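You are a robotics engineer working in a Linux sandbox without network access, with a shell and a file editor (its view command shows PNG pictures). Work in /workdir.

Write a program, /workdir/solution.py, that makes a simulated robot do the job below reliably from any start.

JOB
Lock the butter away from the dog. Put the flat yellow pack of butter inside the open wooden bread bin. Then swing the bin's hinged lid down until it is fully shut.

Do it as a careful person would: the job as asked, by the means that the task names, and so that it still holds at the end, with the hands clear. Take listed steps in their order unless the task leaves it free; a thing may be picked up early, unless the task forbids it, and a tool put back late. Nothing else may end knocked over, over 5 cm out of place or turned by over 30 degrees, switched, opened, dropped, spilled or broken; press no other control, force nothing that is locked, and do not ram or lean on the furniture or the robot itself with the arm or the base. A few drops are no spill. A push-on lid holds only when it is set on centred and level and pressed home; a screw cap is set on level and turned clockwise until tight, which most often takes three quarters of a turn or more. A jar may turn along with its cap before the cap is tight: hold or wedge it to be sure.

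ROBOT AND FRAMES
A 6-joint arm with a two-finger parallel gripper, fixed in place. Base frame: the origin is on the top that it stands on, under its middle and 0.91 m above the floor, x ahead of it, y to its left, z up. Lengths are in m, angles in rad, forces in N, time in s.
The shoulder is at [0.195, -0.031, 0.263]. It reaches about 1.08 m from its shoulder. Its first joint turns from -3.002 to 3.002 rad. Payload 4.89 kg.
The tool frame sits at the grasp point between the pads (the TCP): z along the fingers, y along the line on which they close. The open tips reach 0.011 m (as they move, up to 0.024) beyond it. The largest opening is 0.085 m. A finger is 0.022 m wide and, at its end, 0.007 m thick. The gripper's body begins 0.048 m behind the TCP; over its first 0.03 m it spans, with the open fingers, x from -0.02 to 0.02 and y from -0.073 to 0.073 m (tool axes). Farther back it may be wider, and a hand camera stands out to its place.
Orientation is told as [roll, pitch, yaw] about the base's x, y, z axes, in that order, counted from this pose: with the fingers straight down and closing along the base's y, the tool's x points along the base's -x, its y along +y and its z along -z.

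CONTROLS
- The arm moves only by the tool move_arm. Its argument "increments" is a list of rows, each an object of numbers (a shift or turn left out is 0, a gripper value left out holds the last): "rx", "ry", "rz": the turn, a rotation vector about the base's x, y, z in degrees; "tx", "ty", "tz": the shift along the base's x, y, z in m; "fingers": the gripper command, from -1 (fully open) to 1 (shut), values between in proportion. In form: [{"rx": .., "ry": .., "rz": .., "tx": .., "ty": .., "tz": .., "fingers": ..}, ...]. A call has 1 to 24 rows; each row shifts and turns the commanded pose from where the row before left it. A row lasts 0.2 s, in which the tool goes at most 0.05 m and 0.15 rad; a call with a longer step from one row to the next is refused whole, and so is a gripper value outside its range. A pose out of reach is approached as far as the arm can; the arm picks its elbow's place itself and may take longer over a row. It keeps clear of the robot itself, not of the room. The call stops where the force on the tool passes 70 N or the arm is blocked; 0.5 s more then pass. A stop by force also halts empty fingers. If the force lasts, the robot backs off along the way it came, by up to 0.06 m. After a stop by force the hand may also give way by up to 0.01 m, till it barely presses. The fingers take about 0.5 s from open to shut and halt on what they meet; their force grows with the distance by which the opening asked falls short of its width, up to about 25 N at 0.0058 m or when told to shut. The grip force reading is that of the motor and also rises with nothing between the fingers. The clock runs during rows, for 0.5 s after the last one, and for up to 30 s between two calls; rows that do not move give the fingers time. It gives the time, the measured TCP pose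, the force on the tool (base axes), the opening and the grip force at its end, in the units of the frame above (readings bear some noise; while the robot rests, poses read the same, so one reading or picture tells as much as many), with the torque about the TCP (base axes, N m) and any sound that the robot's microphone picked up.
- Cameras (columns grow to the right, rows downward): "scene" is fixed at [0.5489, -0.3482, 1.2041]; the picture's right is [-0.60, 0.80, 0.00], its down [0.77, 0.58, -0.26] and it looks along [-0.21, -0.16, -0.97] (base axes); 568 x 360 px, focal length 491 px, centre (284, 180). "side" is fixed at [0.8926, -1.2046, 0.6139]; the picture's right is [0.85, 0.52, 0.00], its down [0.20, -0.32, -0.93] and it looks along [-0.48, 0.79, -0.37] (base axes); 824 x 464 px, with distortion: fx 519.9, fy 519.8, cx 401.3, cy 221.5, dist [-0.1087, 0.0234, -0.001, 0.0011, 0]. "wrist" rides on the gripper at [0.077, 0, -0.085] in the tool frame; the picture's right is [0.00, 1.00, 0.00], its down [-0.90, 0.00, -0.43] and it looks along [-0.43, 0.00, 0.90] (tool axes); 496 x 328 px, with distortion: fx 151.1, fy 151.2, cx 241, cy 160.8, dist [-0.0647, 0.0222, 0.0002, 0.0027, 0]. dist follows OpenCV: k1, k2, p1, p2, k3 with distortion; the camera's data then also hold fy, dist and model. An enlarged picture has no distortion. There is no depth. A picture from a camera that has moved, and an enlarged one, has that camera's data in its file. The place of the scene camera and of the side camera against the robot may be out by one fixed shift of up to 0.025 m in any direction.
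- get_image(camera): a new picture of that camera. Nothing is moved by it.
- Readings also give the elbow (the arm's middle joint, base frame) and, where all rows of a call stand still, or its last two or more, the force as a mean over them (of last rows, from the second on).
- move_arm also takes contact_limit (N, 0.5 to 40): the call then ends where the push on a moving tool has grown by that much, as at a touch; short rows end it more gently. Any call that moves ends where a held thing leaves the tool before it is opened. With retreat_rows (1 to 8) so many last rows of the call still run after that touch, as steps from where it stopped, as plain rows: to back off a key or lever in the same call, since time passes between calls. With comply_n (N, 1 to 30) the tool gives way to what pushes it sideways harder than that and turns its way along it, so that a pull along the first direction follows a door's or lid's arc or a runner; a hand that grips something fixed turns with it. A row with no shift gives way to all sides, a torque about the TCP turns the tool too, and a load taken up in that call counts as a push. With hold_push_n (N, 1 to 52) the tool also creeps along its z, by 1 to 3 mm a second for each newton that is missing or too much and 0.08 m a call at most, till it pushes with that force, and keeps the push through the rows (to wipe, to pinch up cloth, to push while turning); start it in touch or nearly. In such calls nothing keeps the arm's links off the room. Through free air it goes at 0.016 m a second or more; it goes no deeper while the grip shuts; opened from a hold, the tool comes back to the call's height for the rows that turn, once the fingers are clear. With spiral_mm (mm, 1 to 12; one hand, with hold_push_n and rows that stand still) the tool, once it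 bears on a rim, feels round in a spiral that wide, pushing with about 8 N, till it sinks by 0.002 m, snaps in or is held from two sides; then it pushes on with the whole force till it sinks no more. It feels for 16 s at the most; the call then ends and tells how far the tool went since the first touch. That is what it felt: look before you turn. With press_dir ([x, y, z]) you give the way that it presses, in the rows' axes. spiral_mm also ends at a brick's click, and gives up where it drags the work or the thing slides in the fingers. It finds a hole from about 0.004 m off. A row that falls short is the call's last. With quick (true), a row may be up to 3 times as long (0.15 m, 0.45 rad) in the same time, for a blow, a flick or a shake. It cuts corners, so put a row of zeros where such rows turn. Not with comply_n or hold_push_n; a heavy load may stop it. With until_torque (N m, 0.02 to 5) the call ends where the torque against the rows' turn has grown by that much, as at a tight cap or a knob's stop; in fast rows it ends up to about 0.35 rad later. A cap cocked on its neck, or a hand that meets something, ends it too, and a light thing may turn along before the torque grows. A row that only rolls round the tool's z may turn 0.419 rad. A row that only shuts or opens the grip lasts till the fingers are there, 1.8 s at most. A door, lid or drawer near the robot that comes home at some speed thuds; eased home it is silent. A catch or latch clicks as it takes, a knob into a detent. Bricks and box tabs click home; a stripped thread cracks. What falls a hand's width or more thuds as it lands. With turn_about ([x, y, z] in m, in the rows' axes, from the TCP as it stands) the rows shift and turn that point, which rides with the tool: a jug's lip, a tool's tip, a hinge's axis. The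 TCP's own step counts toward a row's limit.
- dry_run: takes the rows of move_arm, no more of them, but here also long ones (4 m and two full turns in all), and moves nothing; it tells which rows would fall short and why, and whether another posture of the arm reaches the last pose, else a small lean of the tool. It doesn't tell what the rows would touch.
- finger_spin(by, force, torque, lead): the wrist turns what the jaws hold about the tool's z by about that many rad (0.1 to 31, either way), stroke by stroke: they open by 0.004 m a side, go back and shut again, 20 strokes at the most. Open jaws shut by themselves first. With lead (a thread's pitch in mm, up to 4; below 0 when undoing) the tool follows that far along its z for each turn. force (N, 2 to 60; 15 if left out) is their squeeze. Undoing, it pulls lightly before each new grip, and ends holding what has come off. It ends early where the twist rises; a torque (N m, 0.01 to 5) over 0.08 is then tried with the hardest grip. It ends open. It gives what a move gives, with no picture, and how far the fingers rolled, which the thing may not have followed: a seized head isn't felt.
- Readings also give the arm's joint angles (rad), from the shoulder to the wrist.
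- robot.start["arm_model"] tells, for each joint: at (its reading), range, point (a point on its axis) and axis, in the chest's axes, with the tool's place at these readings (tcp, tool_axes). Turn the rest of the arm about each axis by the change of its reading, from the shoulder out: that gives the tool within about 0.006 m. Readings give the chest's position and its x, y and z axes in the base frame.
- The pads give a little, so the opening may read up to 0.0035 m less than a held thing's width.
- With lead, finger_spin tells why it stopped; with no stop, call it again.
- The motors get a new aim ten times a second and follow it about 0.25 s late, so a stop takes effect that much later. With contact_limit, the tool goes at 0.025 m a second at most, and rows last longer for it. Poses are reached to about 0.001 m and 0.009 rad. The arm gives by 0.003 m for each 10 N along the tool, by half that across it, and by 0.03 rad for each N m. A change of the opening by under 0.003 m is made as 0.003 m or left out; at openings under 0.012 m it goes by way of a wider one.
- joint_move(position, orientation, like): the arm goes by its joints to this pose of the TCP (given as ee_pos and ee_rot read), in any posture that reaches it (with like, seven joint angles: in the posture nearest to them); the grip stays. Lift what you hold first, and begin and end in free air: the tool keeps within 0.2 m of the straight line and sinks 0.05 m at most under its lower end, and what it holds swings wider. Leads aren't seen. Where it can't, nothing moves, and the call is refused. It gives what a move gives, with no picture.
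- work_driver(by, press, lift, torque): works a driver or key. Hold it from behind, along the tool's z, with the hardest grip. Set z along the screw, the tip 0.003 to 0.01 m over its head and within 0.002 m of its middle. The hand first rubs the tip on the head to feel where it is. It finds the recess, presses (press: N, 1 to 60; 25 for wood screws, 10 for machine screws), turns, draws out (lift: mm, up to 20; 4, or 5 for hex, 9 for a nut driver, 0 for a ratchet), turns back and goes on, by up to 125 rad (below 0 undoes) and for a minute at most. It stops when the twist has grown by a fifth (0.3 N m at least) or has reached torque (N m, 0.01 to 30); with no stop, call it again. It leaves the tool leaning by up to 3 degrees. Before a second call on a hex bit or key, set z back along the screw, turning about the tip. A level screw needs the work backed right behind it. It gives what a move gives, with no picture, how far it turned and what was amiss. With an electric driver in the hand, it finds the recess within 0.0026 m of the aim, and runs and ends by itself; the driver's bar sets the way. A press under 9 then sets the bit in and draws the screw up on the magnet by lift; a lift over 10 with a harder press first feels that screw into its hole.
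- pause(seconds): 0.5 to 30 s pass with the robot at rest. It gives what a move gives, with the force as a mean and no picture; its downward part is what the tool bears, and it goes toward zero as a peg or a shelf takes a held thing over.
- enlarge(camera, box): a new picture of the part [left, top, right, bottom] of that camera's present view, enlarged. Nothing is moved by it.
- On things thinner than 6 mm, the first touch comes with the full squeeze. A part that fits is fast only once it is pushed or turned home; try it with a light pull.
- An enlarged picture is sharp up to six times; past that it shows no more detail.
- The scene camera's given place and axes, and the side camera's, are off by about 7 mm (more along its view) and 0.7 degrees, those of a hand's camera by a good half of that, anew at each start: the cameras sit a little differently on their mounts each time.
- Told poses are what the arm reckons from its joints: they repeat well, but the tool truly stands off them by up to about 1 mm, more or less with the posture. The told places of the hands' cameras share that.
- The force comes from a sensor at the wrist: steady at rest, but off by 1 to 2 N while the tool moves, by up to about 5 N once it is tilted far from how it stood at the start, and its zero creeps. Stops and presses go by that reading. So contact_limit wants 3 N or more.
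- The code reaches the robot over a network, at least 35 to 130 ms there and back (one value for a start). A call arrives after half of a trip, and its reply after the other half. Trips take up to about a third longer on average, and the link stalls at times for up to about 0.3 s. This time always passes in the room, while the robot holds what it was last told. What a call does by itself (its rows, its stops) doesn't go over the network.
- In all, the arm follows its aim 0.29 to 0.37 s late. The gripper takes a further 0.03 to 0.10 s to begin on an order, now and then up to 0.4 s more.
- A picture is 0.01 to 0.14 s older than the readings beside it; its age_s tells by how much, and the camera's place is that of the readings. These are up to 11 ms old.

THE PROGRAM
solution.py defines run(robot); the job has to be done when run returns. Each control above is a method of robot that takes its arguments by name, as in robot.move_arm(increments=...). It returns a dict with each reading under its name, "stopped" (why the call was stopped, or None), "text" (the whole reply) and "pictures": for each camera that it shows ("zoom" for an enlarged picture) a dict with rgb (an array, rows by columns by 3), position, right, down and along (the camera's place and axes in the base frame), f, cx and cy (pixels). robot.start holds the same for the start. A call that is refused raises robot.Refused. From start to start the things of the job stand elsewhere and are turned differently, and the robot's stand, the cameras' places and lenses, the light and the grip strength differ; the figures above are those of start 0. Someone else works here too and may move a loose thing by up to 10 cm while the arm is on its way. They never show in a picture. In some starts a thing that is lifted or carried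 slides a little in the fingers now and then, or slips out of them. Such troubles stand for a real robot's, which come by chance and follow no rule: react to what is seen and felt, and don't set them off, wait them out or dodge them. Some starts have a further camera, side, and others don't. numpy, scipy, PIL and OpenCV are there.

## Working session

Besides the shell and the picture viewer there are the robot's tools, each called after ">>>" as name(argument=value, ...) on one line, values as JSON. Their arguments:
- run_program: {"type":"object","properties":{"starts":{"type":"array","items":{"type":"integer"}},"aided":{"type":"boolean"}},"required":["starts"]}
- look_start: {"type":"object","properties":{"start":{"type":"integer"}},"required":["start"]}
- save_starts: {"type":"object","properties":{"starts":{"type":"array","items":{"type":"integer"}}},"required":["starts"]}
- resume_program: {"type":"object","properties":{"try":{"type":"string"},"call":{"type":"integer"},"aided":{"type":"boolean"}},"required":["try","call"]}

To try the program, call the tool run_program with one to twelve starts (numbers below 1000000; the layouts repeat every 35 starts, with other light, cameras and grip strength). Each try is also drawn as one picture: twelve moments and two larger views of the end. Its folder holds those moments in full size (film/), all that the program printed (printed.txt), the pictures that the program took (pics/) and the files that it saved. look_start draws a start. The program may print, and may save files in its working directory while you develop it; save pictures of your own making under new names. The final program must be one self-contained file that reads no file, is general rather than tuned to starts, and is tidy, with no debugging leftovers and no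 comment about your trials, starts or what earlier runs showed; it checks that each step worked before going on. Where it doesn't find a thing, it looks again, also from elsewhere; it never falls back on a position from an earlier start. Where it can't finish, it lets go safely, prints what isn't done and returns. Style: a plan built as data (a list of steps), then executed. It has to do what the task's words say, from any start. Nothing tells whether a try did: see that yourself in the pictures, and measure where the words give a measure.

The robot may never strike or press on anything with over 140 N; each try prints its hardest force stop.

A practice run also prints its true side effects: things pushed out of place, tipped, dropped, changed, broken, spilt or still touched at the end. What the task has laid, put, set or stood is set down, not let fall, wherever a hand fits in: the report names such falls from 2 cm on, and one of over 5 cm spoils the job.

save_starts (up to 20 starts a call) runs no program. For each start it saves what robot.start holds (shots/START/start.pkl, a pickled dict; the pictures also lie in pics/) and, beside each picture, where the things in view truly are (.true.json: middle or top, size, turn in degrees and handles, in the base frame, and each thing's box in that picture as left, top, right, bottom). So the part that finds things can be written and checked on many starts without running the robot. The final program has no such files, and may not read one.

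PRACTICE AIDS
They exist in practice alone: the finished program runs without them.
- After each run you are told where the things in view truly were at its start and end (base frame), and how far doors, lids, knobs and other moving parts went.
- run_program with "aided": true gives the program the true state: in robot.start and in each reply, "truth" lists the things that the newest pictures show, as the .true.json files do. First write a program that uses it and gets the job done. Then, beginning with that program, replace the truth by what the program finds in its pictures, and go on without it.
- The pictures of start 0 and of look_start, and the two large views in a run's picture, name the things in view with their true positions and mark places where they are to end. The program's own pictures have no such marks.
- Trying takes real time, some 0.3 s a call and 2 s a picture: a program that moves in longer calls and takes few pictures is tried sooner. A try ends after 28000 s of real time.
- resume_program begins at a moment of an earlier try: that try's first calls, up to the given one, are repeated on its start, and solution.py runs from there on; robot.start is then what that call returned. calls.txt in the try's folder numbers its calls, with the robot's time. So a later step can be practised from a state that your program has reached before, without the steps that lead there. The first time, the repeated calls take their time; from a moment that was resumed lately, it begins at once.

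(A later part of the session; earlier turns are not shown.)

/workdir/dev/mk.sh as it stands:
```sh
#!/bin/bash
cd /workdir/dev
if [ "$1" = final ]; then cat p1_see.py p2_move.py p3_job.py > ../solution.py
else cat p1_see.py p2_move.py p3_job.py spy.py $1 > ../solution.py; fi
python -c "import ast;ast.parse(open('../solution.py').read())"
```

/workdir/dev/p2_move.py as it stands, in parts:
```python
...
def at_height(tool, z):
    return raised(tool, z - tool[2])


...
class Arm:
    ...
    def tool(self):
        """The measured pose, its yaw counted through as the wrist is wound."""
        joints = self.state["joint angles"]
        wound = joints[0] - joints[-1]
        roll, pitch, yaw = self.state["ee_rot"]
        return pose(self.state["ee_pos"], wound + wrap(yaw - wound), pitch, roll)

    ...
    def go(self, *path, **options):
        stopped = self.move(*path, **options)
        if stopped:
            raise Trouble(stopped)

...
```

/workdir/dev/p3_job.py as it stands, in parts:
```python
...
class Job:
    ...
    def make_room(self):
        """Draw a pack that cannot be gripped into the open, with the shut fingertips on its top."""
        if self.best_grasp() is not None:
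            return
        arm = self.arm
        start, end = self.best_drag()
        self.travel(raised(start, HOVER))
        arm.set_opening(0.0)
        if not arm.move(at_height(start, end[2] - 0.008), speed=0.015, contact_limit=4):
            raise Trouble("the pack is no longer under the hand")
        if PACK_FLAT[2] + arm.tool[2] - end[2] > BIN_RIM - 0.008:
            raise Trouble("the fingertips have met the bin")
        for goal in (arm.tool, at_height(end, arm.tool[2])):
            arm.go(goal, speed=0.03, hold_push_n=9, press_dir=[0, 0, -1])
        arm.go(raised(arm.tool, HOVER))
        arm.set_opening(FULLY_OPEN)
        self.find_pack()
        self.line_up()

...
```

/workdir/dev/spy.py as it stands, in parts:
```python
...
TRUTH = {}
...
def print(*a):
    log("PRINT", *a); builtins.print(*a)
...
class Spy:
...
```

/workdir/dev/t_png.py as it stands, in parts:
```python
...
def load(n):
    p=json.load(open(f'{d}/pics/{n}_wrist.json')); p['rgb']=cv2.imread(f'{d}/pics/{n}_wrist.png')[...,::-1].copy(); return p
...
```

```bash
cd /workdir/dev; cat x_drag.py | head -60; cat spy.py; python - <<'E'
import re
s=open('p3_job.py').read()
old="""        for goal in (arm.tool, at_height(end, arm.tool[2])):
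            arm.go(goal, speed=0.03, hold_push_n=9, press_dir=[0, 0, -1])
"""
new="""        arm.go(arm.tool, hold_push_n=9, press_dir=[0, 0, -1])
        arm.go(at_height(end, arm.tool[2]), speed=0.025, contact_limit=20)
"""
assert old in s
open('p3_job.py','w').write(s.replace(old,new))
E
./mk.sh
```

```text
def run(robot):
    row={'tx': 0.0042, 'ty': 0.0042}
    s=Spy(robot)
    for i in range(2):
        r=s.move_arm(increments=[row]*20, hold_push_n=9, press_dir=[0,0,-1])
        print(r["ee_pos"], r["contact_force"], r["wrist_torque"], r["stopped"], TRUTH["salted butter box"]["centre"], TRUTH["salted butter box"]["tilt"])


import pickle, sys, builtins
TRUTH = {}
def log(*a):
    with open("log.txt", "a") as f: builtins.print(*a, file=f)
def print(*a):
    log("PRINT", *a); builtins.print(*a)
def _noted(name, kind):
    orig = getattr(View, name)
    def f(view, *a, **k):
        m = orig(view, *a, **k)
        if m is None: log("  SEE", kind, None); return m
        if kind == "held":
            log(f"  SEE held along {m.along*1e3:.1f} aside {m.aside*1e3:.1f} below {m.below*1e3:.1f}"); return m
        ev = view.wood if kind == "bin" else view.butter
        t = TRUTH.get("bread bin inside" if kind == "bin" else "salted butter box")
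        out = f"  SEE {kind} {m.x:.4f} {m.y:.4f} yaw {np.degrees(m.yaw):.1f} match {view.match(m, ev):.2f} " + (f"lid {np.degrees(m.lid):.1f}" if kind == "bin" else f"h {m.size[2]} foot {m.foot}")
        if t:
            c = t.get("centre", t.get("top")); e = turn("z", m.yaw).T @ [m.x - c[0], m.y - c[1], 0] * 1e3
            out += f" ERR {e[0]:.1f} {e[1]:.1f} {np.degrees(wrap(2*(m.yaw - np.radians(t['yaw'])))/2):.1f}"
        log(out); return m
    setattr(View, name, f)
_noted("find_bin", "bin"); _noted("find_pack", "pack"); _noted("find_held", "held")
class Spy:
    def __init__(s, robot):
        s.robot = robot; s.start = robot.start; s.Refused = robot.Refused; s.n = 0; s.state = robot.start; s.take(robot.start); s.hist = []
        for c, p in robot.start["pictures"].items(): pickle.dump((p, dict(TRUTH), {k: robot.start[k] for k in ("ee_pos", "ee_rot", "grip_width")}), open(f"v000_{c}.pkl", "wb"))
    def take(s, r):
        for t in r.get("truth", []): TRUTH[t["name"]] = t
    def __getattr__(s, name):
        def call(**kw):
            r = getattr(s.robot, name)(**kw); s.n += 1; s.take(r)
            who = sys._getframe(1)
            while who.f_code.co_name in ("move", "go", "view", "set_opening", "rest", "reaches", "travel", "reach_in", "has_room", "<genexpr>", "looks_at_bin", "loose_pack", "pack_is_there"): who = who.f_back
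            who = f"{who.f_code.co_name}"
            if "ee_pos" in r and name != "get_image":
                s.state = r; b = TRUTH.get("salted butter box"); extra = ""; rel = None
                if b:
                    rel = (np.array(b["centre"]) - r["ee_pos"]) @ turn("xyz", r["ee_rot"]) @ FINGERS_DOWN
                    extra = f"B {b['centre']} {b['yaw']} tilt {b['tilt']}" + (f" rel {np.round(rel * 1e3).astype(int)}" if np.linalg.norm(rel) < 0.06 else "") + f" lid {TRUTH['bread bin lid']['now']}"
                other = [l for l in r["text"].split("\n") if l.split(":")[0] not in ("t", "ee_pos", "ee_rot", "contact_force", "wrist_torque", "grip_width", "grip_force", "joint angles", "elbow", "chest position", "chest axes") and not l.startswith(("joints allow", "mean force"))]; other = [o.split(";")[0] for o in other]
                log(s.n, who, name[:5], len(kw.get("increments", [])), "t", r["t"], np.round(r["ee_pos"], 4).tolist(), np.round(r["ee_rot"], 2).tolist(), "F", r["contact_force"], "w", r["grip_width"], extra, *other)
                s.hist.append(dict(rows=kw.get("increments"), text=r["text"], n=s.n, who=who, t=r["t"], pos=r["ee_pos"], rot=r["ee_rot"], w=r["grip_width"], F=r["contact_force"], stopped=r["stopped"], rel=rel, truth=dict(TRUTH), q=r["joint angles"]))
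                pickle.dump(s.hist, open("hist.pkl", "wb"))
            elif name == "dry_run" and "short" in r["text"]: log(s.n, who, r["text"][:110])
            for c, p in r.get("pictures", {}).items():
                pickle.dump((p, dict(TRUTH), {k: s.state[k] for k in ("ee_pos", "ee_rot", "grip_width")}), open(f"v{s.n:03d}_{c}.pkl", "wb")); log(s.n, who, "picture", c)
            return r
        return call
_run = run
def run(robot):
    _run(Spy(robot))
```

>>> run_program(starts=[34,8,20,69], aided=true)

```text
start 34: the program ran to its end; ended at 120 s after 71 calls; force stops 0; side effects: none; picture: runs/045_start34/film.png
truly, at the start (base frame, m): salted butter box middle [0.281, 0.153, 0.023], turned -53.0 degrees; bread bin inside top [0.643, 0.629, 0.012], turned 45.0 degrees; bread bin lid middle [0.584, 0.689, 0.253], turned to 80.0 degrees (shut 0.0, open 88.0)
truly, at the end (base frame, m): salted butter box middle [0.635, 0.626, 0.047], turned -135.0 degrees; bread bin inside top [0.643, 0.629, 0.012], turned 45.0 degrees; bread bin lid middle [0.645, 0.628, 0.138], turned to -0.0 degrees (shut 0.0, open 88.0); spray trigger middle [0.311, 0.65, 0.213], turned to -0.0 degrees (shut 0.0, open 22.0); lavender stalk middle [0.233, 0.732, 0.314], turned 44.0 degrees; succulent tray middle [0.324, 0.798, 0.239], turned 45.0 degrees; red ribbon bow middle [0.22, 0.678, 0.235], turned 45.0 degrees; kitchen spray bottle middle [0.334, 0.674, 0.134], turned 45.0 degrees; bread bin middle [0.643, 0.629, 0.065], turned 45.0 degrees; slice of bread middle [0.591, 0.576, 0.018]; white brush pot middle [0.212, 0.75, 0.263], turned 45.0 degrees; plant food dropper bottle middle [0.354, 0.877, 0.265], turned 45.0 degrees; short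 lavender stalk middle [0.195, 0.753, 0.297], turned 45.0 degrees; black paint brush middle [0.201, 0.766, 0.301], turned 42.0 degrees; white ginger jar middle [0.236, 0.841, 0.293], turned 45.0 degrees; soap plunger middle [0.548, 0.894, 0.151], slid to -0.0 (shut 0.0, open 0.014)
truly, parts that move: bread bin lid turns from 0 (shut) to 88 (open) degrees: 80 at the start, -0 to 80 on the way, -0 at the end; spray trigger turns from 0 (shut) to 22 (open) degrees: -0 at the start, -0 to -0 on the way, -0 at the end; extractor wall switch turns from -9 (shut) to 9 (open) degrees: -9 at the start, -9 to -9 on the way, -9 at the end; soap plunger slides from 0 (shut) to 14 (open) mm: -0 at the start, -0 to -0 on the way, -0 at the end
Done: the butter is in the bread bin and the lid is shut.

start 8: the program ran to its end; ended at 122 s after 86 calls; force stops 0; side effects: none; picture: runs/045_start8/film.png
truly, at the start (base frame, m): salted butter box middle [0.304, 0.153, 0.023], turned -110.0 degrees; bread bin inside top [0.608, 0.594, 0.012], turned 45.0 degrees; bread bin lid middle [0.548, 0.654, 0.253], turned to 80.0 degrees (shut 0.0, open 88.0)
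truly, at the end (base frame, m): salted butter box middle [0.597, 0.59, 0.047], turned -135.0 degrees; bread bin inside top [0.608, 0.594, 0.012], turned 45.0 degrees; bread bin lid middle [0.609, 0.593, 0.138], turned to -0.0 degrees (shut 0.0, open 88.0); spray trigger middle [0.275, 0.615, 0.213], turned to -0.0 degrees (shut 0.0, open 22.0); lavender stalk middle [0.198, 0.697, 0.314], turned 44.0 degrees; succulent tray middle [0.288, 0.762, 0.239], turned 45.0 degrees; red ribbon bow middle [0.185, 0.643, 0.235], turned 45.0 degrees; kitchen spray bottle middle [0.299, 0.639, 0.134], turned 45.0 degrees; bread bin middle [0.608, 0.594, 0.065], turned 45.0 degrees; slice of bread middle [0.556, 0.54, 0.019]; white brush pot middle [0.177, 0.714, 0.263], turned 45.0 degrees; plant food dropper bottle middle [0.318, 0.841, 0.265], turned 45.0 degrees; short lavender stalk middle [0.159, 0.718, 0.297], turned 45.0 degrees; black paint brush middle [0.166, 0.731, 0.301], turned 42.0 degrees; white ginger jar middle [0.201, 0.806, 0.293], turned 45.0 degrees; soap plunger middle [0.513, 0.859, 0.151], slid to -0.0 (shut 0.0, open 0.014)
truly, parts that move: bread bin lid turns from 0 (shut) to 88 (open) degrees: 80 at the start, -0 to 80 on the way, -0 at the end; spray trigger turns from 0 (shut) to 22 (open) degrees: -0 at the start, -0 to -0 on the way, -0 at the end; soap plunger slides from 0 (shut) to 14 (open) mm: -0 at the start, -0 to -0 on the way, -0 at the end
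Could not make room to grip the pack: stopped in row 8: the force on the tool changed by as much as was asked.
Done: the butter is in the bread bin and the lid is shut.

start 20: the program ran to its end; ended at 103 s after 65 calls; force stops 0; side effects: none; picture: runs/045_start20/film.png
truly, at the start (base frame, m): salted butter box middle [0.388, -0.028, 0.023], turned -173.0 degrees; bread bin inside top [0.95, 0.04, 0.012], turned 0.0 degrees; bread bin lid middle [0.95, 0.125, 0.253], turned to 80.0 degrees (shut 0.0, open 88.0)
truly, at the end (base frame, m): salted butter box middle [0.934, 0.043, 0.047], turned -180.0 degrees; bread bin lid middle [0.95, 0.038, 0.138], turned to -0.0 degrees (shut 0.0, open 88.0); spray trigger middle [0.73, 0.29, 0.213], turned to -0.0 degrees (shut 0.0, open 22.0); lavender stalk middle [0.732, 0.403, 0.314], turned -1.0 degrees; succulent tray middle [0.843, 0.385, 0.239], turned 0.0 degrees; red ribbon bow middle [0.685, 0.374, 0.235], turned 0.0 degrees; kitchen spray bottle middle [0.763, 0.29, 0.134], turned 0.0 degrees; bread bin middle [0.95, 0.04, 0.065], turned 0.0 degrees; slice of bread middle [0.875, 0.039, 0.019]; white brush pot middle [0.73, 0.43, 0.263], turned 0.0 degrees; plant food dropper bottle middle [0.92, 0.42, 0.265], turned 0.0 degrees; short lavender stalk middle [0.72, 0.445, 0.297], turned 0.0 degrees; black paint brush middle [0.734, 0.449, 0.301], turned -3.0 degrees; white ginger jar middle [0.812, 0.478, 0.293], turned 0.0 degrees
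truly, parts that move: bread bin lid turns from 0 (shut) to 88 (open) degrees: 80 at the start, -0 to 80 on the way, -0 at the end; spray trigger turns from 0 (shut) to 22 (open) degrees: -0 at the start, -0 to -0 on the way, -0 at the end; soap plunger slides from 0 (shut) to 14 (open) mm: -0 at the start, -0 to -0 on the way, -0 at the end; extractor wall switch turns from -9 (shut) to 9 (open) degrees: -9 at the start, -9 to -9 on the way, -9 at the end; window top drawer slides from 0 (shut) to 420 (open) mm: 0 at the start, 0 to 0 on the way, 0 at the end; window second drawer slides from 0 (shut) to 420 (open) mm: 0 at the start, 0 to 0 on the way, 0 at the end
Could not carry the pack to the bin: stopped in row 11: the held thing left the tool.
Done: the butter is in the bread bin and the lid is shut.

start 69: the program ran to its end; ended at 172 s after 117 calls; force stops 0; side effects: none; picture: runs/045_start69/film.png
truly, at the start (base frame, m): salted butter box middle [0.281, 0.153, 0.023], turned -53.0 degrees; bread bin inside top [0.644, 0.629, 0.012], turned 45.0 degrees; bread bin lid middle [0.584, 0.689, 0.253], turned to 80.0 degrees (shut 0.0, open 88.0)
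truly, at the end (base frame, m): salted butter box middle [0.639, 0.627, 0.047], turned -135.0 degrees; bread bin inside top [0.644, 0.629, 0.012], turned 45.0 degrees; bread bin lid middle [0.645, 0.628, 0.138], turned to -0.0 degrees (shut 0.0, open 88.0); spray trigger middle [0.311, 0.65, 0.213], turned to -0.0 degrees (shut 0.0, open 22.0); lavender stalk middle [0.233, 0.732, 0.314], turned 44.0 degrees; succulent tray middle [0.324, 0.798, 0.239], turned 45.0 degrees; red ribbon bow middle [0.22, 0.678, 0.235], turned 45.0 degrees; kitchen spray bottle middle [0.335, 0.674, 0.134], turned 45.0 degrees; bread bin middle [0.644, 0.629, 0.065], turned 45.0 degrees; slice of bread middle [0.591, 0.576, 0.019]; plant food dropper bottle middle [0.354, 0.877, 0.265], turned 45.0 degrees; white brush pot middle [0.212, 0.749, 0.263], turned 45.0 degrees; short lavender stalk middle [0.195, 0.753, 0.297], turned 45.0 degrees; black paint brush middle [0.202, 0.766, 0.301], turned 42.0 degrees; white ginger jar middle [0.236, 0.841, 0.293], turned 45.0 degrees; soap plunger middle [0.549, 0.894, 0.151], slid to -0.0 (shut 0.0, open 0.014)
truly, parts that move: bread bin lid turns from 0 (shut) to 88 (open) degrees: 80 at the start, -0 to 80 on the way, -0 at the end; spray trigger turns from 0 (shut) to 22 (open) degrees: -0 at the start, -0 to -0 on the way, -0 at the end; soap plunger slides from 0 (shut) to 14 (open) mm: -0 at the start, -0 to -0 on the way, -0 at the end; extractor wall switch turns from -9 (shut) to 9 (open) degrees: -9 at the start, -9 to -9 on the way, -9 at the end; left cupboard right door turns from 0 (shut) to 100 (open) degrees: 0 at the start, 0 to 0 on the way, 0 at the end; window top drawer slides from 0 (shut) to 420 (open) mm: 0 at the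 start, 0 to 0 on the way, 0 at the end; window second drawer slides from 0 (shut) to 420 (open) mm: 0 at the start, 0 to 0 on the way, 0 at the end
Could not lift the pack: stopped in row 4: the held thing left the tool.
Could not lift the pack: stopped in row 4: the held thing left the tool.
Could not carry the pack to the bin: stopped in row 5: the held thing left the tool.
Done: the butter is in the bread bin and the lid is shut.
```

```bash
cd /workdir; for s in 34 8 20 69; do echo == $s; grep -E "make_room|PRINT" runs/045_start$s/log.txt | cut -c1-230; done
```

```text
== 34
23 make_room move_ 3 t 15.1 [0.2819, 0.1503, 0.1406] [-0.0, -0.5, 2.36] F [0.3, -1.0, -1.3] w 0.085 B [0.281, 0.153, 0.023] -53.0 tilt 0 lid 80.0
24 make_room move_ 3 t 17.2 [0.2819, 0.1504, 0.1405] [0.0, -0.5, 2.35] F [0.5, -0.9, -1.2] w 0.0 B [0.281, 0.153, 0.023] -53.0 tilt 0 lid 80.0
25 make_room move_ 24 t 22.9 [0.2826, 0.1504, 0.071] [0.0, -0.5, 2.35] F [0.0, -0.4, -0.7] w 0.0 B [0.281, 0.153, 0.022] -53.0 tilt 0 rel [21 -1 44] lid 80.0 stopped in row 24: the force on the tool changed by as much as was asked
26 make_room move_ 1 t 23.9 [0.2826, 0.1504, 0.071] [0.0, -0.5, 2.35] F [-1.3, -0.2, 6.7] w 0.0 B [0.281, 0.153, 0.022] -53.0 tilt 0 rel [21 -1 44] lid 80.0
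27 make_room move_ 24 t 29.4 [0.3654, 0.2333, 0.0711] [0.0, -0.5, 2.36] F [-2.5, -3.5, 7.1] w 0.0 B [0.359, 0.232, 0.022] -54.0 tilt 0 rel [20  5 45] lid 80.0
28 make_room move_ 24 t 34.9 [0.4506, 0.3179, 0.0711] [-0.0, -0.49, 2.36] F [-2.7, -3.8, 6.5] w 0.0 B [0.44, 0.314, 0.022] -65.0 tilt 0 rel [19 10 45] lid 80.0
29 make_room move_ 1 t 35.8 [0.4536, 0.3209, 0.0709] [-0.0, -0.5, 2.36] F [-2.4, -3.8, 7.0] w 0.0 B [0.443, 0.318, 0.022] -67.0 tilt 0 rel [18 10 46] lid 80.0
30 make_room move_ 2 t 37.0 [0.4531, 0.3216, 0.1389] [-0.01, -0.49, 2.36] F [0.9, -0.5, -1.7] w 0.0 B [0.443, 0.318, 0.023] -67.0 tilt 0 lid 80.0
31 make_room move_ 3 t 38.7 [0.4533, 0.3216, 0.1389] [-0.0, -0.49, 2.36] F [0.9, -0.3, -2.1] w 0.085 B [0.443, 0.318, 0.023] -67.0 tilt 0 lid 80.0
PRINT Done: the butter is in the bread bin and the lid is shut.
== 8
28 make_room move_ 3 t 19.0 [0.3003, 0.15, 0.1414] [-0.0, -0.5, 2.37] F [0.7, -0.3, 0.0] w 0.0851 B [0.304, 0.153, 0.023] -110.0 tilt 0 lid 80.0
29 make_room move_ 3 t 20.9 [0.3005, 0.15, 0.1413] [-0.01, -0.5, 2.38] F [0.6, -0.6, 0.3] w 0.0 B [0.304, 0.153, 0.023] -110.0 tilt 0 lid 80.0
30 make_room move_ 24 t 26.5 [0.301, 0.1502, 0.0717] [0.0, -0.51, 2.36] F [-0.3, -0.5, -0.5] w 0.0 B [0.304, 0.153, 0.023] -110.0 tilt 0 rel [24 -4 43] lid 80.0
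31 make_room move_ 3 t 27.5 [0.3011, 0.1503, 0.0711] [0.0, -0.51, 2.36] F [0.0, -0.7, 0.3] w 0.0 B [0.304, 0.153, 0.022] -110.0 tilt 0 rel [24 -4 43] lid 80.0 stopped in row 2: the force on the tool changed by as much as was asked
32 make_room move_ 1 t 28.5 [0.3011, 0.1503, 0.0711] [0.0, -0.51, 2.36] F [-1.2, -0.1, 7.3] w 0.0 B [0.304, 0.153, 0.022] -110.0 tilt 0 rel [24 -4 43] lid 80.0
33 make_room move_ 24 t 30.6 [0.3211, 0.1699, 0.0711] [-0.0, -0.5, 2.37] F [2.1, 1.1, 4.2] w 0.0 B [0.319, 0.168, 0.022] -109.0 tilt 0 rel [23  3 43] lid 80.0 stopped in row 8: the force on the tool changed by as much as was asked
PRINT Could not make room to grip the pack: stopped in row 8: the force on the tool changed by as much as was asked.
PRINT Done: the butter is in the bread bin and the lid is shut.
== 20
PRINT Could not carry the pack to the bin: stopped in row 11: the held thing left the tool.
PRINT Done: the butter is in the bread bin and the lid is shut.
== 69
17 make_room move_ 3 t 12.7 [0.2854, 0.1513, 0.1406] [-0.0, -0.5, 2.35] F [0.9, 0.0, 0.8] w 0.0853 B [0.281, 0.153, 0.023] -53.0 tilt 0 lid 80.0
18 make_room move_ 3 t 14.8 [0.2854, 0.1513, 0.1406] [-0.0, -0.5, 2.35] F [0.7, -0.2, 0.8] w 0.0 B [0.281, 0.153, 0.023] -53.0 tilt 0 lid 80.0
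19 make_room move_ 24 t 20.4 [0.2858, 0.1518, 0.0713] [-0.0, -0.5, 2.36] F [0.3, -0.1, 1.6] w 0.0 B [0.281, 0.153, 0.022] -53.0 tilt 0 rel [20  3 45] lid 80.0 stopped in row 24: the force on the tool changed by as much as was aske
20 make_room move_ 1 t 21.3 [0.2857, 0.1518, 0.0713] [-0.0, -0.5, 2.36] F [-0.7, -0.1, 5.5] w 0.0 B [0.281, 0.153, 0.022] -53.0 tilt 0 rel [20  3 45] lid 80.0
21 make_room move_ 24 t 26.8 [0.3688, 0.2347, 0.0713] [0.0, -0.5, 2.36] F [-3.6, -2.3, 9.6] w 0.0 B [0.358, 0.232, 0.022] -60.0 tilt 0 rel [19  9 46] lid 80.0
22 make_room move_ 24 t 32.3 [0.4529, 0.3189, 0.0713] [0.0, -0.5, 2.36] F [-2.7, -3.3, 8.6] w 0.0 B [0.436, 0.317, 0.022] -77.0 tilt 0 rel [14 13 48] lid 80.0
23 make_room move_ 1 t 33.2 [0.4566, 0.3223, 0.0715] [0.0, -0.5, 2.36] F [-2.7, -3.6, 9.3] w 0.0 B [0.439, 0.32, 0.022] -77.0 tilt 0 rel [14 14 49] lid 80.0
24 make_room move_ 2 t 34.2 [0.4563, 0.3228, 0.1397] [0.0, -0.5, 2.36] F [0.4, -0.1, 1.0] w 0.0 B [0.439, 0.32, 0.023] -77.0 tilt 0 lid 80.0
25 make_room move_ 3 t 36.1 [0.4564, 0.3228, 0.1396] [0.0, -0.5, 2.36] F [-0.1, 0.2, 0.8] w 0.0853 B [0.439, 0.32, 0.023] -77.0 tilt 0 lid 80.0
PRINT Could not lift the pack: stopped in row 4: the held thing left the tool.
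PRINT Could not lift the pack: stopped in row 4: the held thing left the tool.
PRINT Could not carry the pack to the bin: stopped in row 5: the held thing left the tool.
PRINT Done: the butter is in the bread bin and the lid is shut.
```

```bash
cd /workdir; sed -n '/^28 /,/^60 /p' runs/045_start8/log.txt | cut -c1-220; cd dev; python - <<'E'
import pickle
h=pickle.load(open('../runs/045_start8/hist.pkl','rb'))
for e in h:
    if e['n'] in (32,33): print(e['text']); print(e['rows'][:2]); print()
E
```

```text
28 make_room move_ 3 t 19.0 [0.3003, 0.15, 0.1414] [-0.0, -0.5, 2.37] F [0.7, -0.3, 0.0] w 0.0851 B [0.304, 0.153, 0.023] -110.0 tilt 0 lid 80.0
29 make_room move_ 3 t 20.9 [0.3005, 0.15, 0.1413] [-0.01, -0.5, 2.38] F [0.6, -0.6, 0.3] w 0.0 B [0.304, 0.153, 0.023] -110.0 tilt 0 lid 80.0
30 make_room move_ 24 t 26.5 [0.301, 0.1502, 0.0717] [0.0, -0.51, 2.36] F [-0.3, -0.5, -0.5] w 0.0 B [0.304, 0.153, 0.023] -110.0 tilt 0 rel [24 -4 43] lid 80.0
31 make_room move_ 3 t 27.5 [0.3011, 0.1503, 0.0711] [0.0, -0.51, 2.36] F [0.0, -0.7, 0.3] w 0.0 B [0.304, 0.153, 0.022] -110.0 tilt 0 rel [24 -4 43] lid 80.0 stopped in row 2: the force on the tool changed by as much as
32 make_room move_ 1 t 28.5 [0.3011, 0.1503, 0.0711] [0.0, -0.51, 2.36] F [-1.2, -0.1, 7.3] w 0.0 B [0.304, 0.153, 0.022] -110.0 tilt 0 rel [24 -4 43] lid 80.0
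33 make_room move_ 24 t 30.6 [0.3211, 0.1699, 0.0711] [-0.0, -0.5, 2.37] F [2.1, 1.1, 4.2] w 0.0 B [0.319, 0.168, 0.022] -109.0 tilt 0 rel [23  3 43] lid 80.0 stopped in row 8: the force on the tool changed by as much as
PRINT Could not make room to grip the pack: stopped in row 8: the force on the tool changed by as much as was asked.
34 free_hand pause 0 t 31.6 [0.3211, 0.1698, 0.0711] [-0.0, -0.5, 2.37] F [3.0, -0.5, 6.7] w 0.0 B [0.319, 0.168, 0.022] -109.0 tilt 0 rel [23  3 43] lid 80.0
35 free_hand move_ 2 t 32.8 [0.3189, 0.1696, 0.1386] [-0.0, -0.5, 2.36] F [0.4, -0.5, -0.2] w 0.0 B [0.319, 0.168, 0.023] -109.0 tilt 0 lid 80.0
36 free_hand move_ 3 t 34.7 [0.3189, 0.1696, 0.1387] [0.0, -0.5, 2.36] F [0.5, -0.5, -0.2] w 0.0851 B [0.319, 0.168, 0.023] -109.0 tilt 0 lid 80.0
37 measure_bin move_ 15 t 38.5 [0.4956, 0.5035, 0.42] [0.0, -0.3, 0.8] F [-0.3, 0.2, 0.4] w 0.0851 B [0.319, 0.168, 0.023] -109.0 tilt 0 lid 80.0
38 measure_bin picture wrist
  SEE bin 0.6075 0.6044 yaw 45.4 match 0.84 lid 77.8 ERR 7.1 7.7 0.4
39 places_for_pack picture scene
  SEE pack None
40 places_for_pack picture side
  SEE pack 0.4824 0.4996 yaw 42.4 match 0.65 h 0.045 foot 0.13 ERR 344.2 134.9 -28.6
41 find_pack move_ 5 t 41.1 [0.4827, 0.4996, 0.4197] [-0.0, -0.01, 0.8] F [-0.2, -0.2, -0.2] w 0.0851 B [0.319, 0.168, 0.023] -109.0 tilt 0 lid 80.0
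42 find_pack picture wrist
  SEE pack None
43 find_pack move_ 4 t 42.7 [0.503, 0.427, 0.42] [0.0, 0.0, 0.79] F [0.0, -0.5, -0.6] w 0.0851 B [0.319, 0.168, 0.023] -109.0 tilt 0 lid 80.0
44 find_pack picture wrist
  SEE pack None
45 find_pack move_ 6 t 44.7 [0.422, 0.3452, 0.4201] [0.0, 0.51, 0.79] F [1.3, -0.9, -1.0] w 0.0851 B [0.319, 0.168, 0.023] -109.0 tilt 0 lid 80.0
46 find_pack picture wrist
  SEE pack 0.3166 0.1675 yaw 71.0 match 0.87 h 0.045 foot 0.0 ERR -1.2 2.1 -0.0
48 line_up move_ 12 t 48.1 [0.3163, 0.1674, 0.0951] [0.0, -0.0, 1.24] F [0.2, -0.5, 0.0] w 0.0851 B [0.319, 0.168, 0.023] -109.0 tilt 0 lid 80.0
49 line_up picture wrist
  SEE pack 0.3206 0.1735 yaw 69.9 match 0.90 h 0.045 foot 0.0 ERR 5.7 0.4 -1.1
51 line_up move_ 3 t 49.7 [0.3211, 0.173, 0.0946] [0.0, 0.0, 1.22] F [-0.2, -0.7, -0.4] w 0.0851 B [0.319, 0.168, 0.023] -109.0 tilt 0 lid 80.0
52 line_up picture wrist
  SEE pack 0.3203 0.1737 yaw 70.2 match 0.90 h 0.045 foot 0.0 ERR 5.8 0.7 -0.8
55 straddle move_ 3 t 51.3 [0.3201, 0.1739, 0.0951] [0.0, 0.0, 1.23] F [0.2, -0.9, -0.4] w 0.0851 B [0.319, 0.168, 0.023] -109.0 tilt 0 lid 80.0
56 straddle move_ 2 t 54.8 [0.3205, 0.1737, 0.0256] [0.0, 0.0, 1.23] F [0.3, 0.5, 0.0] w 0.0851 B [0.319, 0.168, 0.023] -109.0 tilt 0 rel [ 6 -1  3] lid 80.0
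57 grip move_ 3 t 56.4 [0.3205, 0.1737, 0.0252] [-0.0, -0.0, 1.23] F [-4.6, -1.7, 16.2] w 0.0652 B [0.319, 0.168, 0.023] -109.0 tilt 0 rel [ 6 -1  2] lid 80.0
58 see_held picture wrist
  SEE held along 2.2 aside 1.0 below 4.9
59 lift move_ 4 t 58.0 [0.32, 0.1735, 0.0954] [-0.0, 0.0, 1.23] F [-0.5, -0.5, -2.5] w 0.0652 B [0.318, 0.168, 0.093] -109.0 tilt 0 rel [6 0 2] lid 80.0
60 see_held picture wrist
t: 28.5
ee_pos: [0.3011, 0.1503, 0.0711]
ee_rot: [0.0, -0.508, 2.363]
contact_force: [-1.2, -0.1, 7.3]
wrist_torque: [0.13, 0.1, -0.03]
grip_width: 0.0
grip_force: 13.1
joint angles: [-0.211, 0.133, 0.0, 2.597, 2.292, 1.306, -2.634]
elbow: [0.1161, -0.0049, 0.684]
joints allow a turn about the tool's z of: [5.585, -0.349]
chest position: [-0.0, -0.0001, 0.2629]
chest axes: [[1.0, 0.0, 0.0001], [0.0, 1.0, 0.0], [-0.0001, 0.0, 1.0]]
[{'tx': 0.0, 'ty': 0.0, 'tz': 0.0, 'rx': 0.0, 'ry': 0.0, 'rz': 0.0}]

t: 30.6
ee_pos: [0.3211, 0.1699, 0.0711]
ee_rot: [-0.003, -0.501, 2.365]
contact_force: [2.1, 1.1, 4.2]
wrist_torque: [0.23, 0.09, -0.05]
grip_width: 0.0
grip_force: 12.9
joint angles: [-0.138, 0.18, 0.0, 2.541, 2.309, 1.278, -2.564]
elbow: [0.1358, -0.0029, 0.6811]
joints allow a turn about the tool's z of: [5.585, -0.349]
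chest position: [-0.0, -0.0001, 0.2629]
chest axes: [[1.0, 0.0, 0.0], [0.0, 1.0, 0.0], [0.0, 0.0, 1.0]]
stopped in row 8: the force on the tool changed by as much as was asked; the commanded pose now lies on the row's line, as far along as the tool got
[{'tx': 0.0034718305691715523, 'ty': 0.0035524139775623687, 'tz': 0.0, 'rx': -0.008941338840354, 'ry': -0.00906456582789224, 'rz': 0.004363889026467387}, {'tx': 0.003471830569171608, 'ty': 0.0035524139775623687, 'tz': 0.0, 'rx': -0.008940648418719986, 'ry': -0.009065246811801587, 'rz': 0.004363889026436821}]
```

View /workdir/runs/045_start8/film.png

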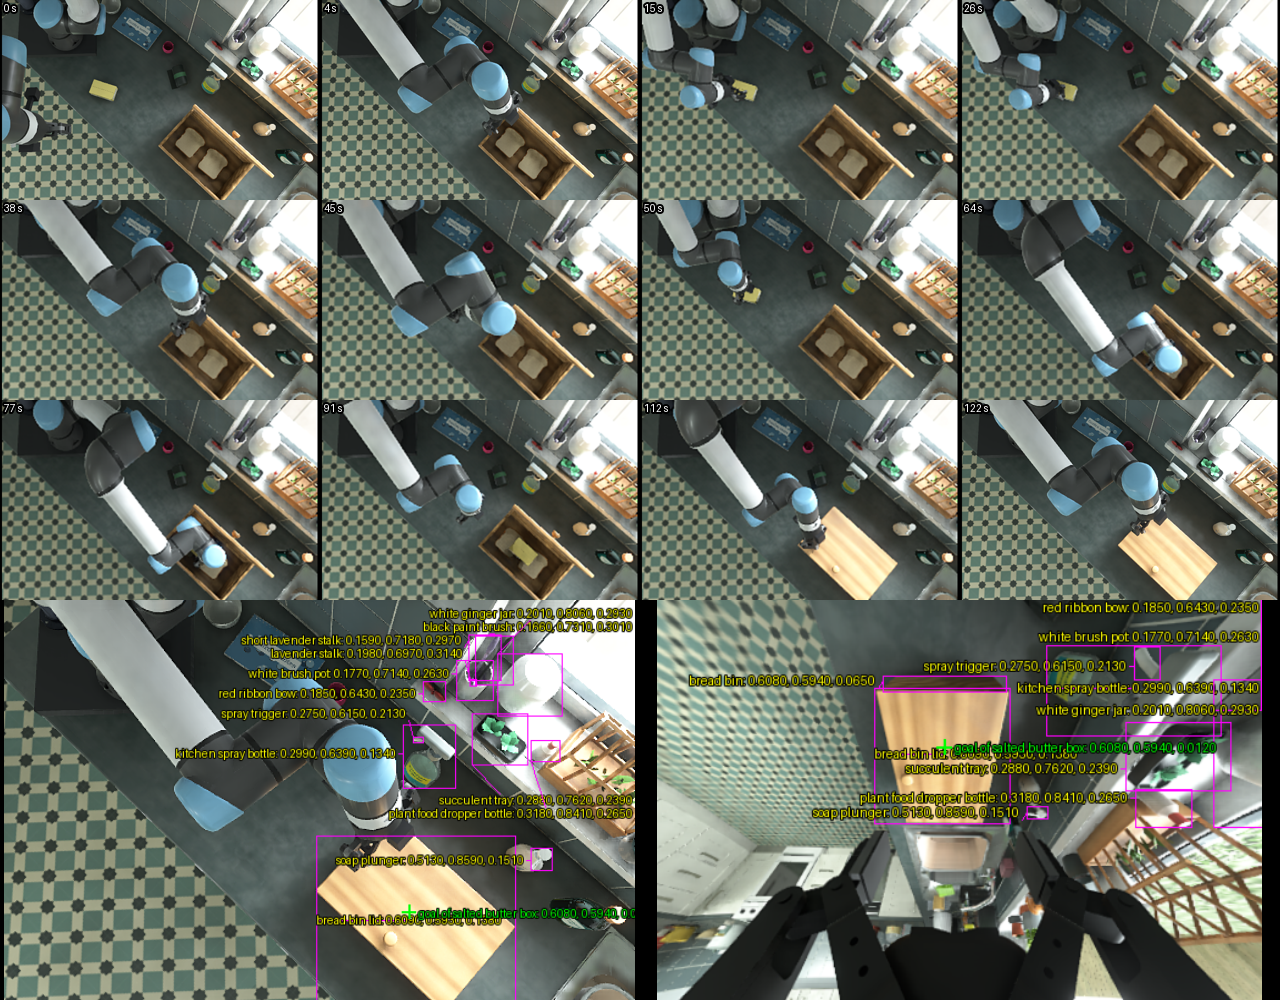

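```bash
cd /workdir/dev; cat > x_drag2.py <<'E'


def run(robot):
    row={'tx': 0.00347, 'ty': 0.00355}
    s=Spy(robot)
    r=s.move_arm(increments=[row]*24, contact_limit=20)
    def show(r):
        b=TRUTH["salted butter box"]
        print(r["t"], r["ee_pos"], r["contact_force"], r["wrist_torque"], (r["stopped"] or "")[:40], b["centre"], b["yaw"], b["tilt"])
    show(r)
    for i in range(8):
        show(s.move_arm(increments=[row]*3, contact_limit=12))
E
./mk.sh x_drag2.py; head -40 ../runs/045_start8/calls.txt | tail -12
```

```text
29 20.9 s move_arm
30 26.5 s move_arm
31 27.5 s move_arm
32 28.5 s move_arm
33 30.6 s move_arm
34 31.6 s pause
35 32.8 s move_arm
36 34.7 s move_arm
37 38.5 s move_arm
38 38.5 s get_image
39 38.8 s get_image
40 39.0 s get_image
```

>>> resume_program(try="045_start8", call=32, aided=true)

```text
start 8: the program ran to its end; ended at 41 s after 9 calls; force stops 0; side effects: salted butter box is still touched; picture: runs/046_start8/film.png
truly, at the start (base frame, m): salted butter box middle [0.304, 0.153, 0.023], turned -110.0 degrees; bread bin inside top [0.608, 0.594, 0.012], turned 45.0 degrees; bread bin lid middle [0.548, 0.654, 0.253], turned to 80.0 degrees (shut 0.0, open 88.0)
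truly, at the end (base frame, m): salted butter box middle [0.363, 0.215, 0.022], turned -108.0 degrees; bread bin inside top [0.608, 0.594, 0.012], turned 45.0 degrees; bread bin lid middle [0.548, 0.654, 0.253], turned to 80.0 degrees (shut 0.0, open 88.0); bin liner roll middle [0.25, 0.498, 0.028], turned 13.0 degrees; pink measuring cup middle [0.106, 0.46, 0.024], turned 45.0 degrees; slice of bread middle [0.556, 0.54, 0.019]; garden notebook middle [-0.005, 0.313, 0.004], turned 53.0 degrees; kitchen spray bottle middle [0.299, 0.639, 0.134], turned 45.0 degrees; spray trigger middle [0.275, 0.615, 0.213], turned to -0.0 degrees (shut 0.0, open 22.0); bread bin middle [0.608, 0.594, 0.065], turned 45.0 degrees
truly, parts that move: bread bin lid turns from 0 (shut) to 88 (open) degrees: 80 at the start, 80 to 80 on the way, 80 at the end; spray trigger turns from 0 (shut) to 22 (open) degrees: -0 at the start, -0 to -0 on the way, -0 at the end
29.9 [0.3095, 0.1579, 0.0711] [1.7, 1.5, 4.3] [0.13, 0.02, -0.05] stopped in row 4: the force on the tool  [0.31, 0.158, 0.022] -109.0 0
31.2 [0.3185, 0.1675, 0.0711] [-1.8, -5.2, 7.8] [0.15, 0.15, -0.07]  [0.319, 0.167, 0.022] -109.0 0
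32.5 [0.3231, 0.1717, 0.0715] [2.7, 1.5, 4.8] [0.13, 0.11, -0.02] stopped in row 3: the force on the tool  [0.323, 0.172, 0.022] -109.0 0
33.9 [0.3295, 0.1785, 0.071] [1.9, 1.4, 4.3] [0.17, 0.05, -0.04] stopped in row 3: the force on the tool  [0.329, 0.178, 0.022] -109.0 0
35.2 [0.3385, 0.1879, 0.0713] [-1.9, -4.2, 8.3] [-0.01, 0.13, -0.03]  [0.337, 0.187, 0.022] -110.0 0
36.7 [0.3482, 0.198, 0.0711] [1.7, 1.6, 4.5] [0.16, 0.03, -0.05] stopped in row 3: the force on the tool  [0.345, 0.196, 0.022] -110.0 0
38.2 [0.3565, 0.2065, 0.0711] [1.3, 1.6, 3.7] [0.18, 0.02, -0.05] stopped in row 3: the force on the tool  [0.352, 0.203, 0.022] -108.0 0
39.7 [0.3631, 0.2138, 0.071] [2.6, 0.6, 4.1] [0.19, 0.04, -0.06] stopped in row 3: the force on the tool  [0.359, 0.211, 0.022] -108.0 0
41.0 [0.3681, 0.2191, 0.0711] [2.0, 1.6, 4.1] [0.13, 0.03, -0.05] stopped in row 3: the force on the tool  [0.363, 0.215, 0.022] -108.0 0
```

```bash
cd /workdir/dev; cat > x_drag2.py <<'E'


def run(robot):
    row={'tx': 0.00347, 'ty': 0.00355}
    s=Spy(robot)
    def show(tag, r):
        b=TRUTH["salted butter box"]
        print(tag, r["t"], r["ee_pos"], r["contact_force"], (r["stopped"] or "")[:18], b["centre"], b["yaw"], b["tilt"])
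    show("press", s.move_arm(increments=[{}], hold_push_n=6, press_dir=[0,0,-1]))
    for lim in (12, 12, 12, 20, 20, 30):
        show(lim, s.move_arm(increments=[row]*8, contact_limit=lim))
E
./mk.sh x_drag2.py
```

```text
(no output)
```

>>> resume_program(try="045_start8", call=31, aided=true)

```text
start 8: the program ran to its end; ended at 39 s after 7 calls; force stops 0; side effects: salted butter box is still touched; picture: runs/047_start8/film.png
truly, at the start (base frame, m): salted butter box middle [0.304, 0.153, 0.023], turned -110.0 degrees; bread bin inside top [0.608, 0.594, 0.012], turned 45.0 degrees; bread bin lid middle [0.548, 0.654, 0.253], turned to 80.0 degrees (shut 0.0, open 88.0)
truly, at the end (base frame, m): salted butter box middle [0.359, 0.217, 0.022], turned -109.0 degrees; bread bin inside top [0.608, 0.594, 0.012], turned 45.0 degrees; bread bin lid middle [0.548, 0.654, 0.253], turned to 80.0 degrees (shut 0.0, open 88.0); bin liner roll middle [0.25, 0.498, 0.028], turned 13.0 degrees; slice of bread middle [0.556, 0.54, 0.019]; pink measuring cup middle [0.106, 0.46, 0.024], turned 45.0 degrees; garden notebook middle [-0.005, 0.313, 0.004], turned 53.0 degrees; kitchen spray bottle middle [0.299, 0.639, 0.134], turned 45.0 degrees; bread bin middle [0.608, 0.594, 0.065], turned 45.0 degrees; spray trigger middle [0.275, 0.615, 0.213], turned to -0.0 degrees (shut 0.0, open 22.0)
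truly, parts that move: bread bin lid turns from 0 (shut) to 88 (open) degrees: 80 at the start, 80 to 80 on the way, 80 at the end; spray trigger turns from 0 (shut) to 22 (open) degrees: -0 at the start, -0 to -0 on the way, -0 at the end
press 28.5 [0.301, 0.1504, 0.0712] [-0.7, -0.4, 3.3]  [0.304, 0.153, 0.022] -110.0 0
12 29.8 [0.3084, 0.1568, 0.0712] [1.6, 1.7, 4.5] stopped in row 4:  [0.306, 0.156, 0.022] -110.0 0
12 31.1 [0.3127, 0.1619, 0.071] [2.3, 0.2, 3.6] stopped in row 4:  [0.307, 0.158, 0.022] -110.0 0
12 32.5 [0.3184, 0.1672, 0.0712] [2.4, 1.0, 3.8] stopped in row 4:  [0.309, 0.16, 0.022] -110.0 0
20 34.5 [0.3371, 0.1864, 0.0712] [1.9, 1.5, 4.5] stopped in row 8:  [0.32, 0.173, 0.022] -110.0 0
20 36.9 [0.3639, 0.2148, 0.0712] [-2.1, -2.9, 5.1]  [0.34, 0.196, 0.022] -110.0 0
30 39.4 [0.3913, 0.2434, 0.071] [-2.1, -2.4, 5.6]  [0.359, 0.217, 0.022] -109.0 0
```

```bash
cd /workdir/dev; sed -i 's/speed=0.025, contact_limit=20)/speed=0.025, contact_limit=35)/' p3_job.py; grep -n "contact_limit=35" p3_job.py; ./mk.sh
```

```text
215:        arm.go(at_height(end, arm.tool[2]), speed=0.025, contact_limit=35)
```

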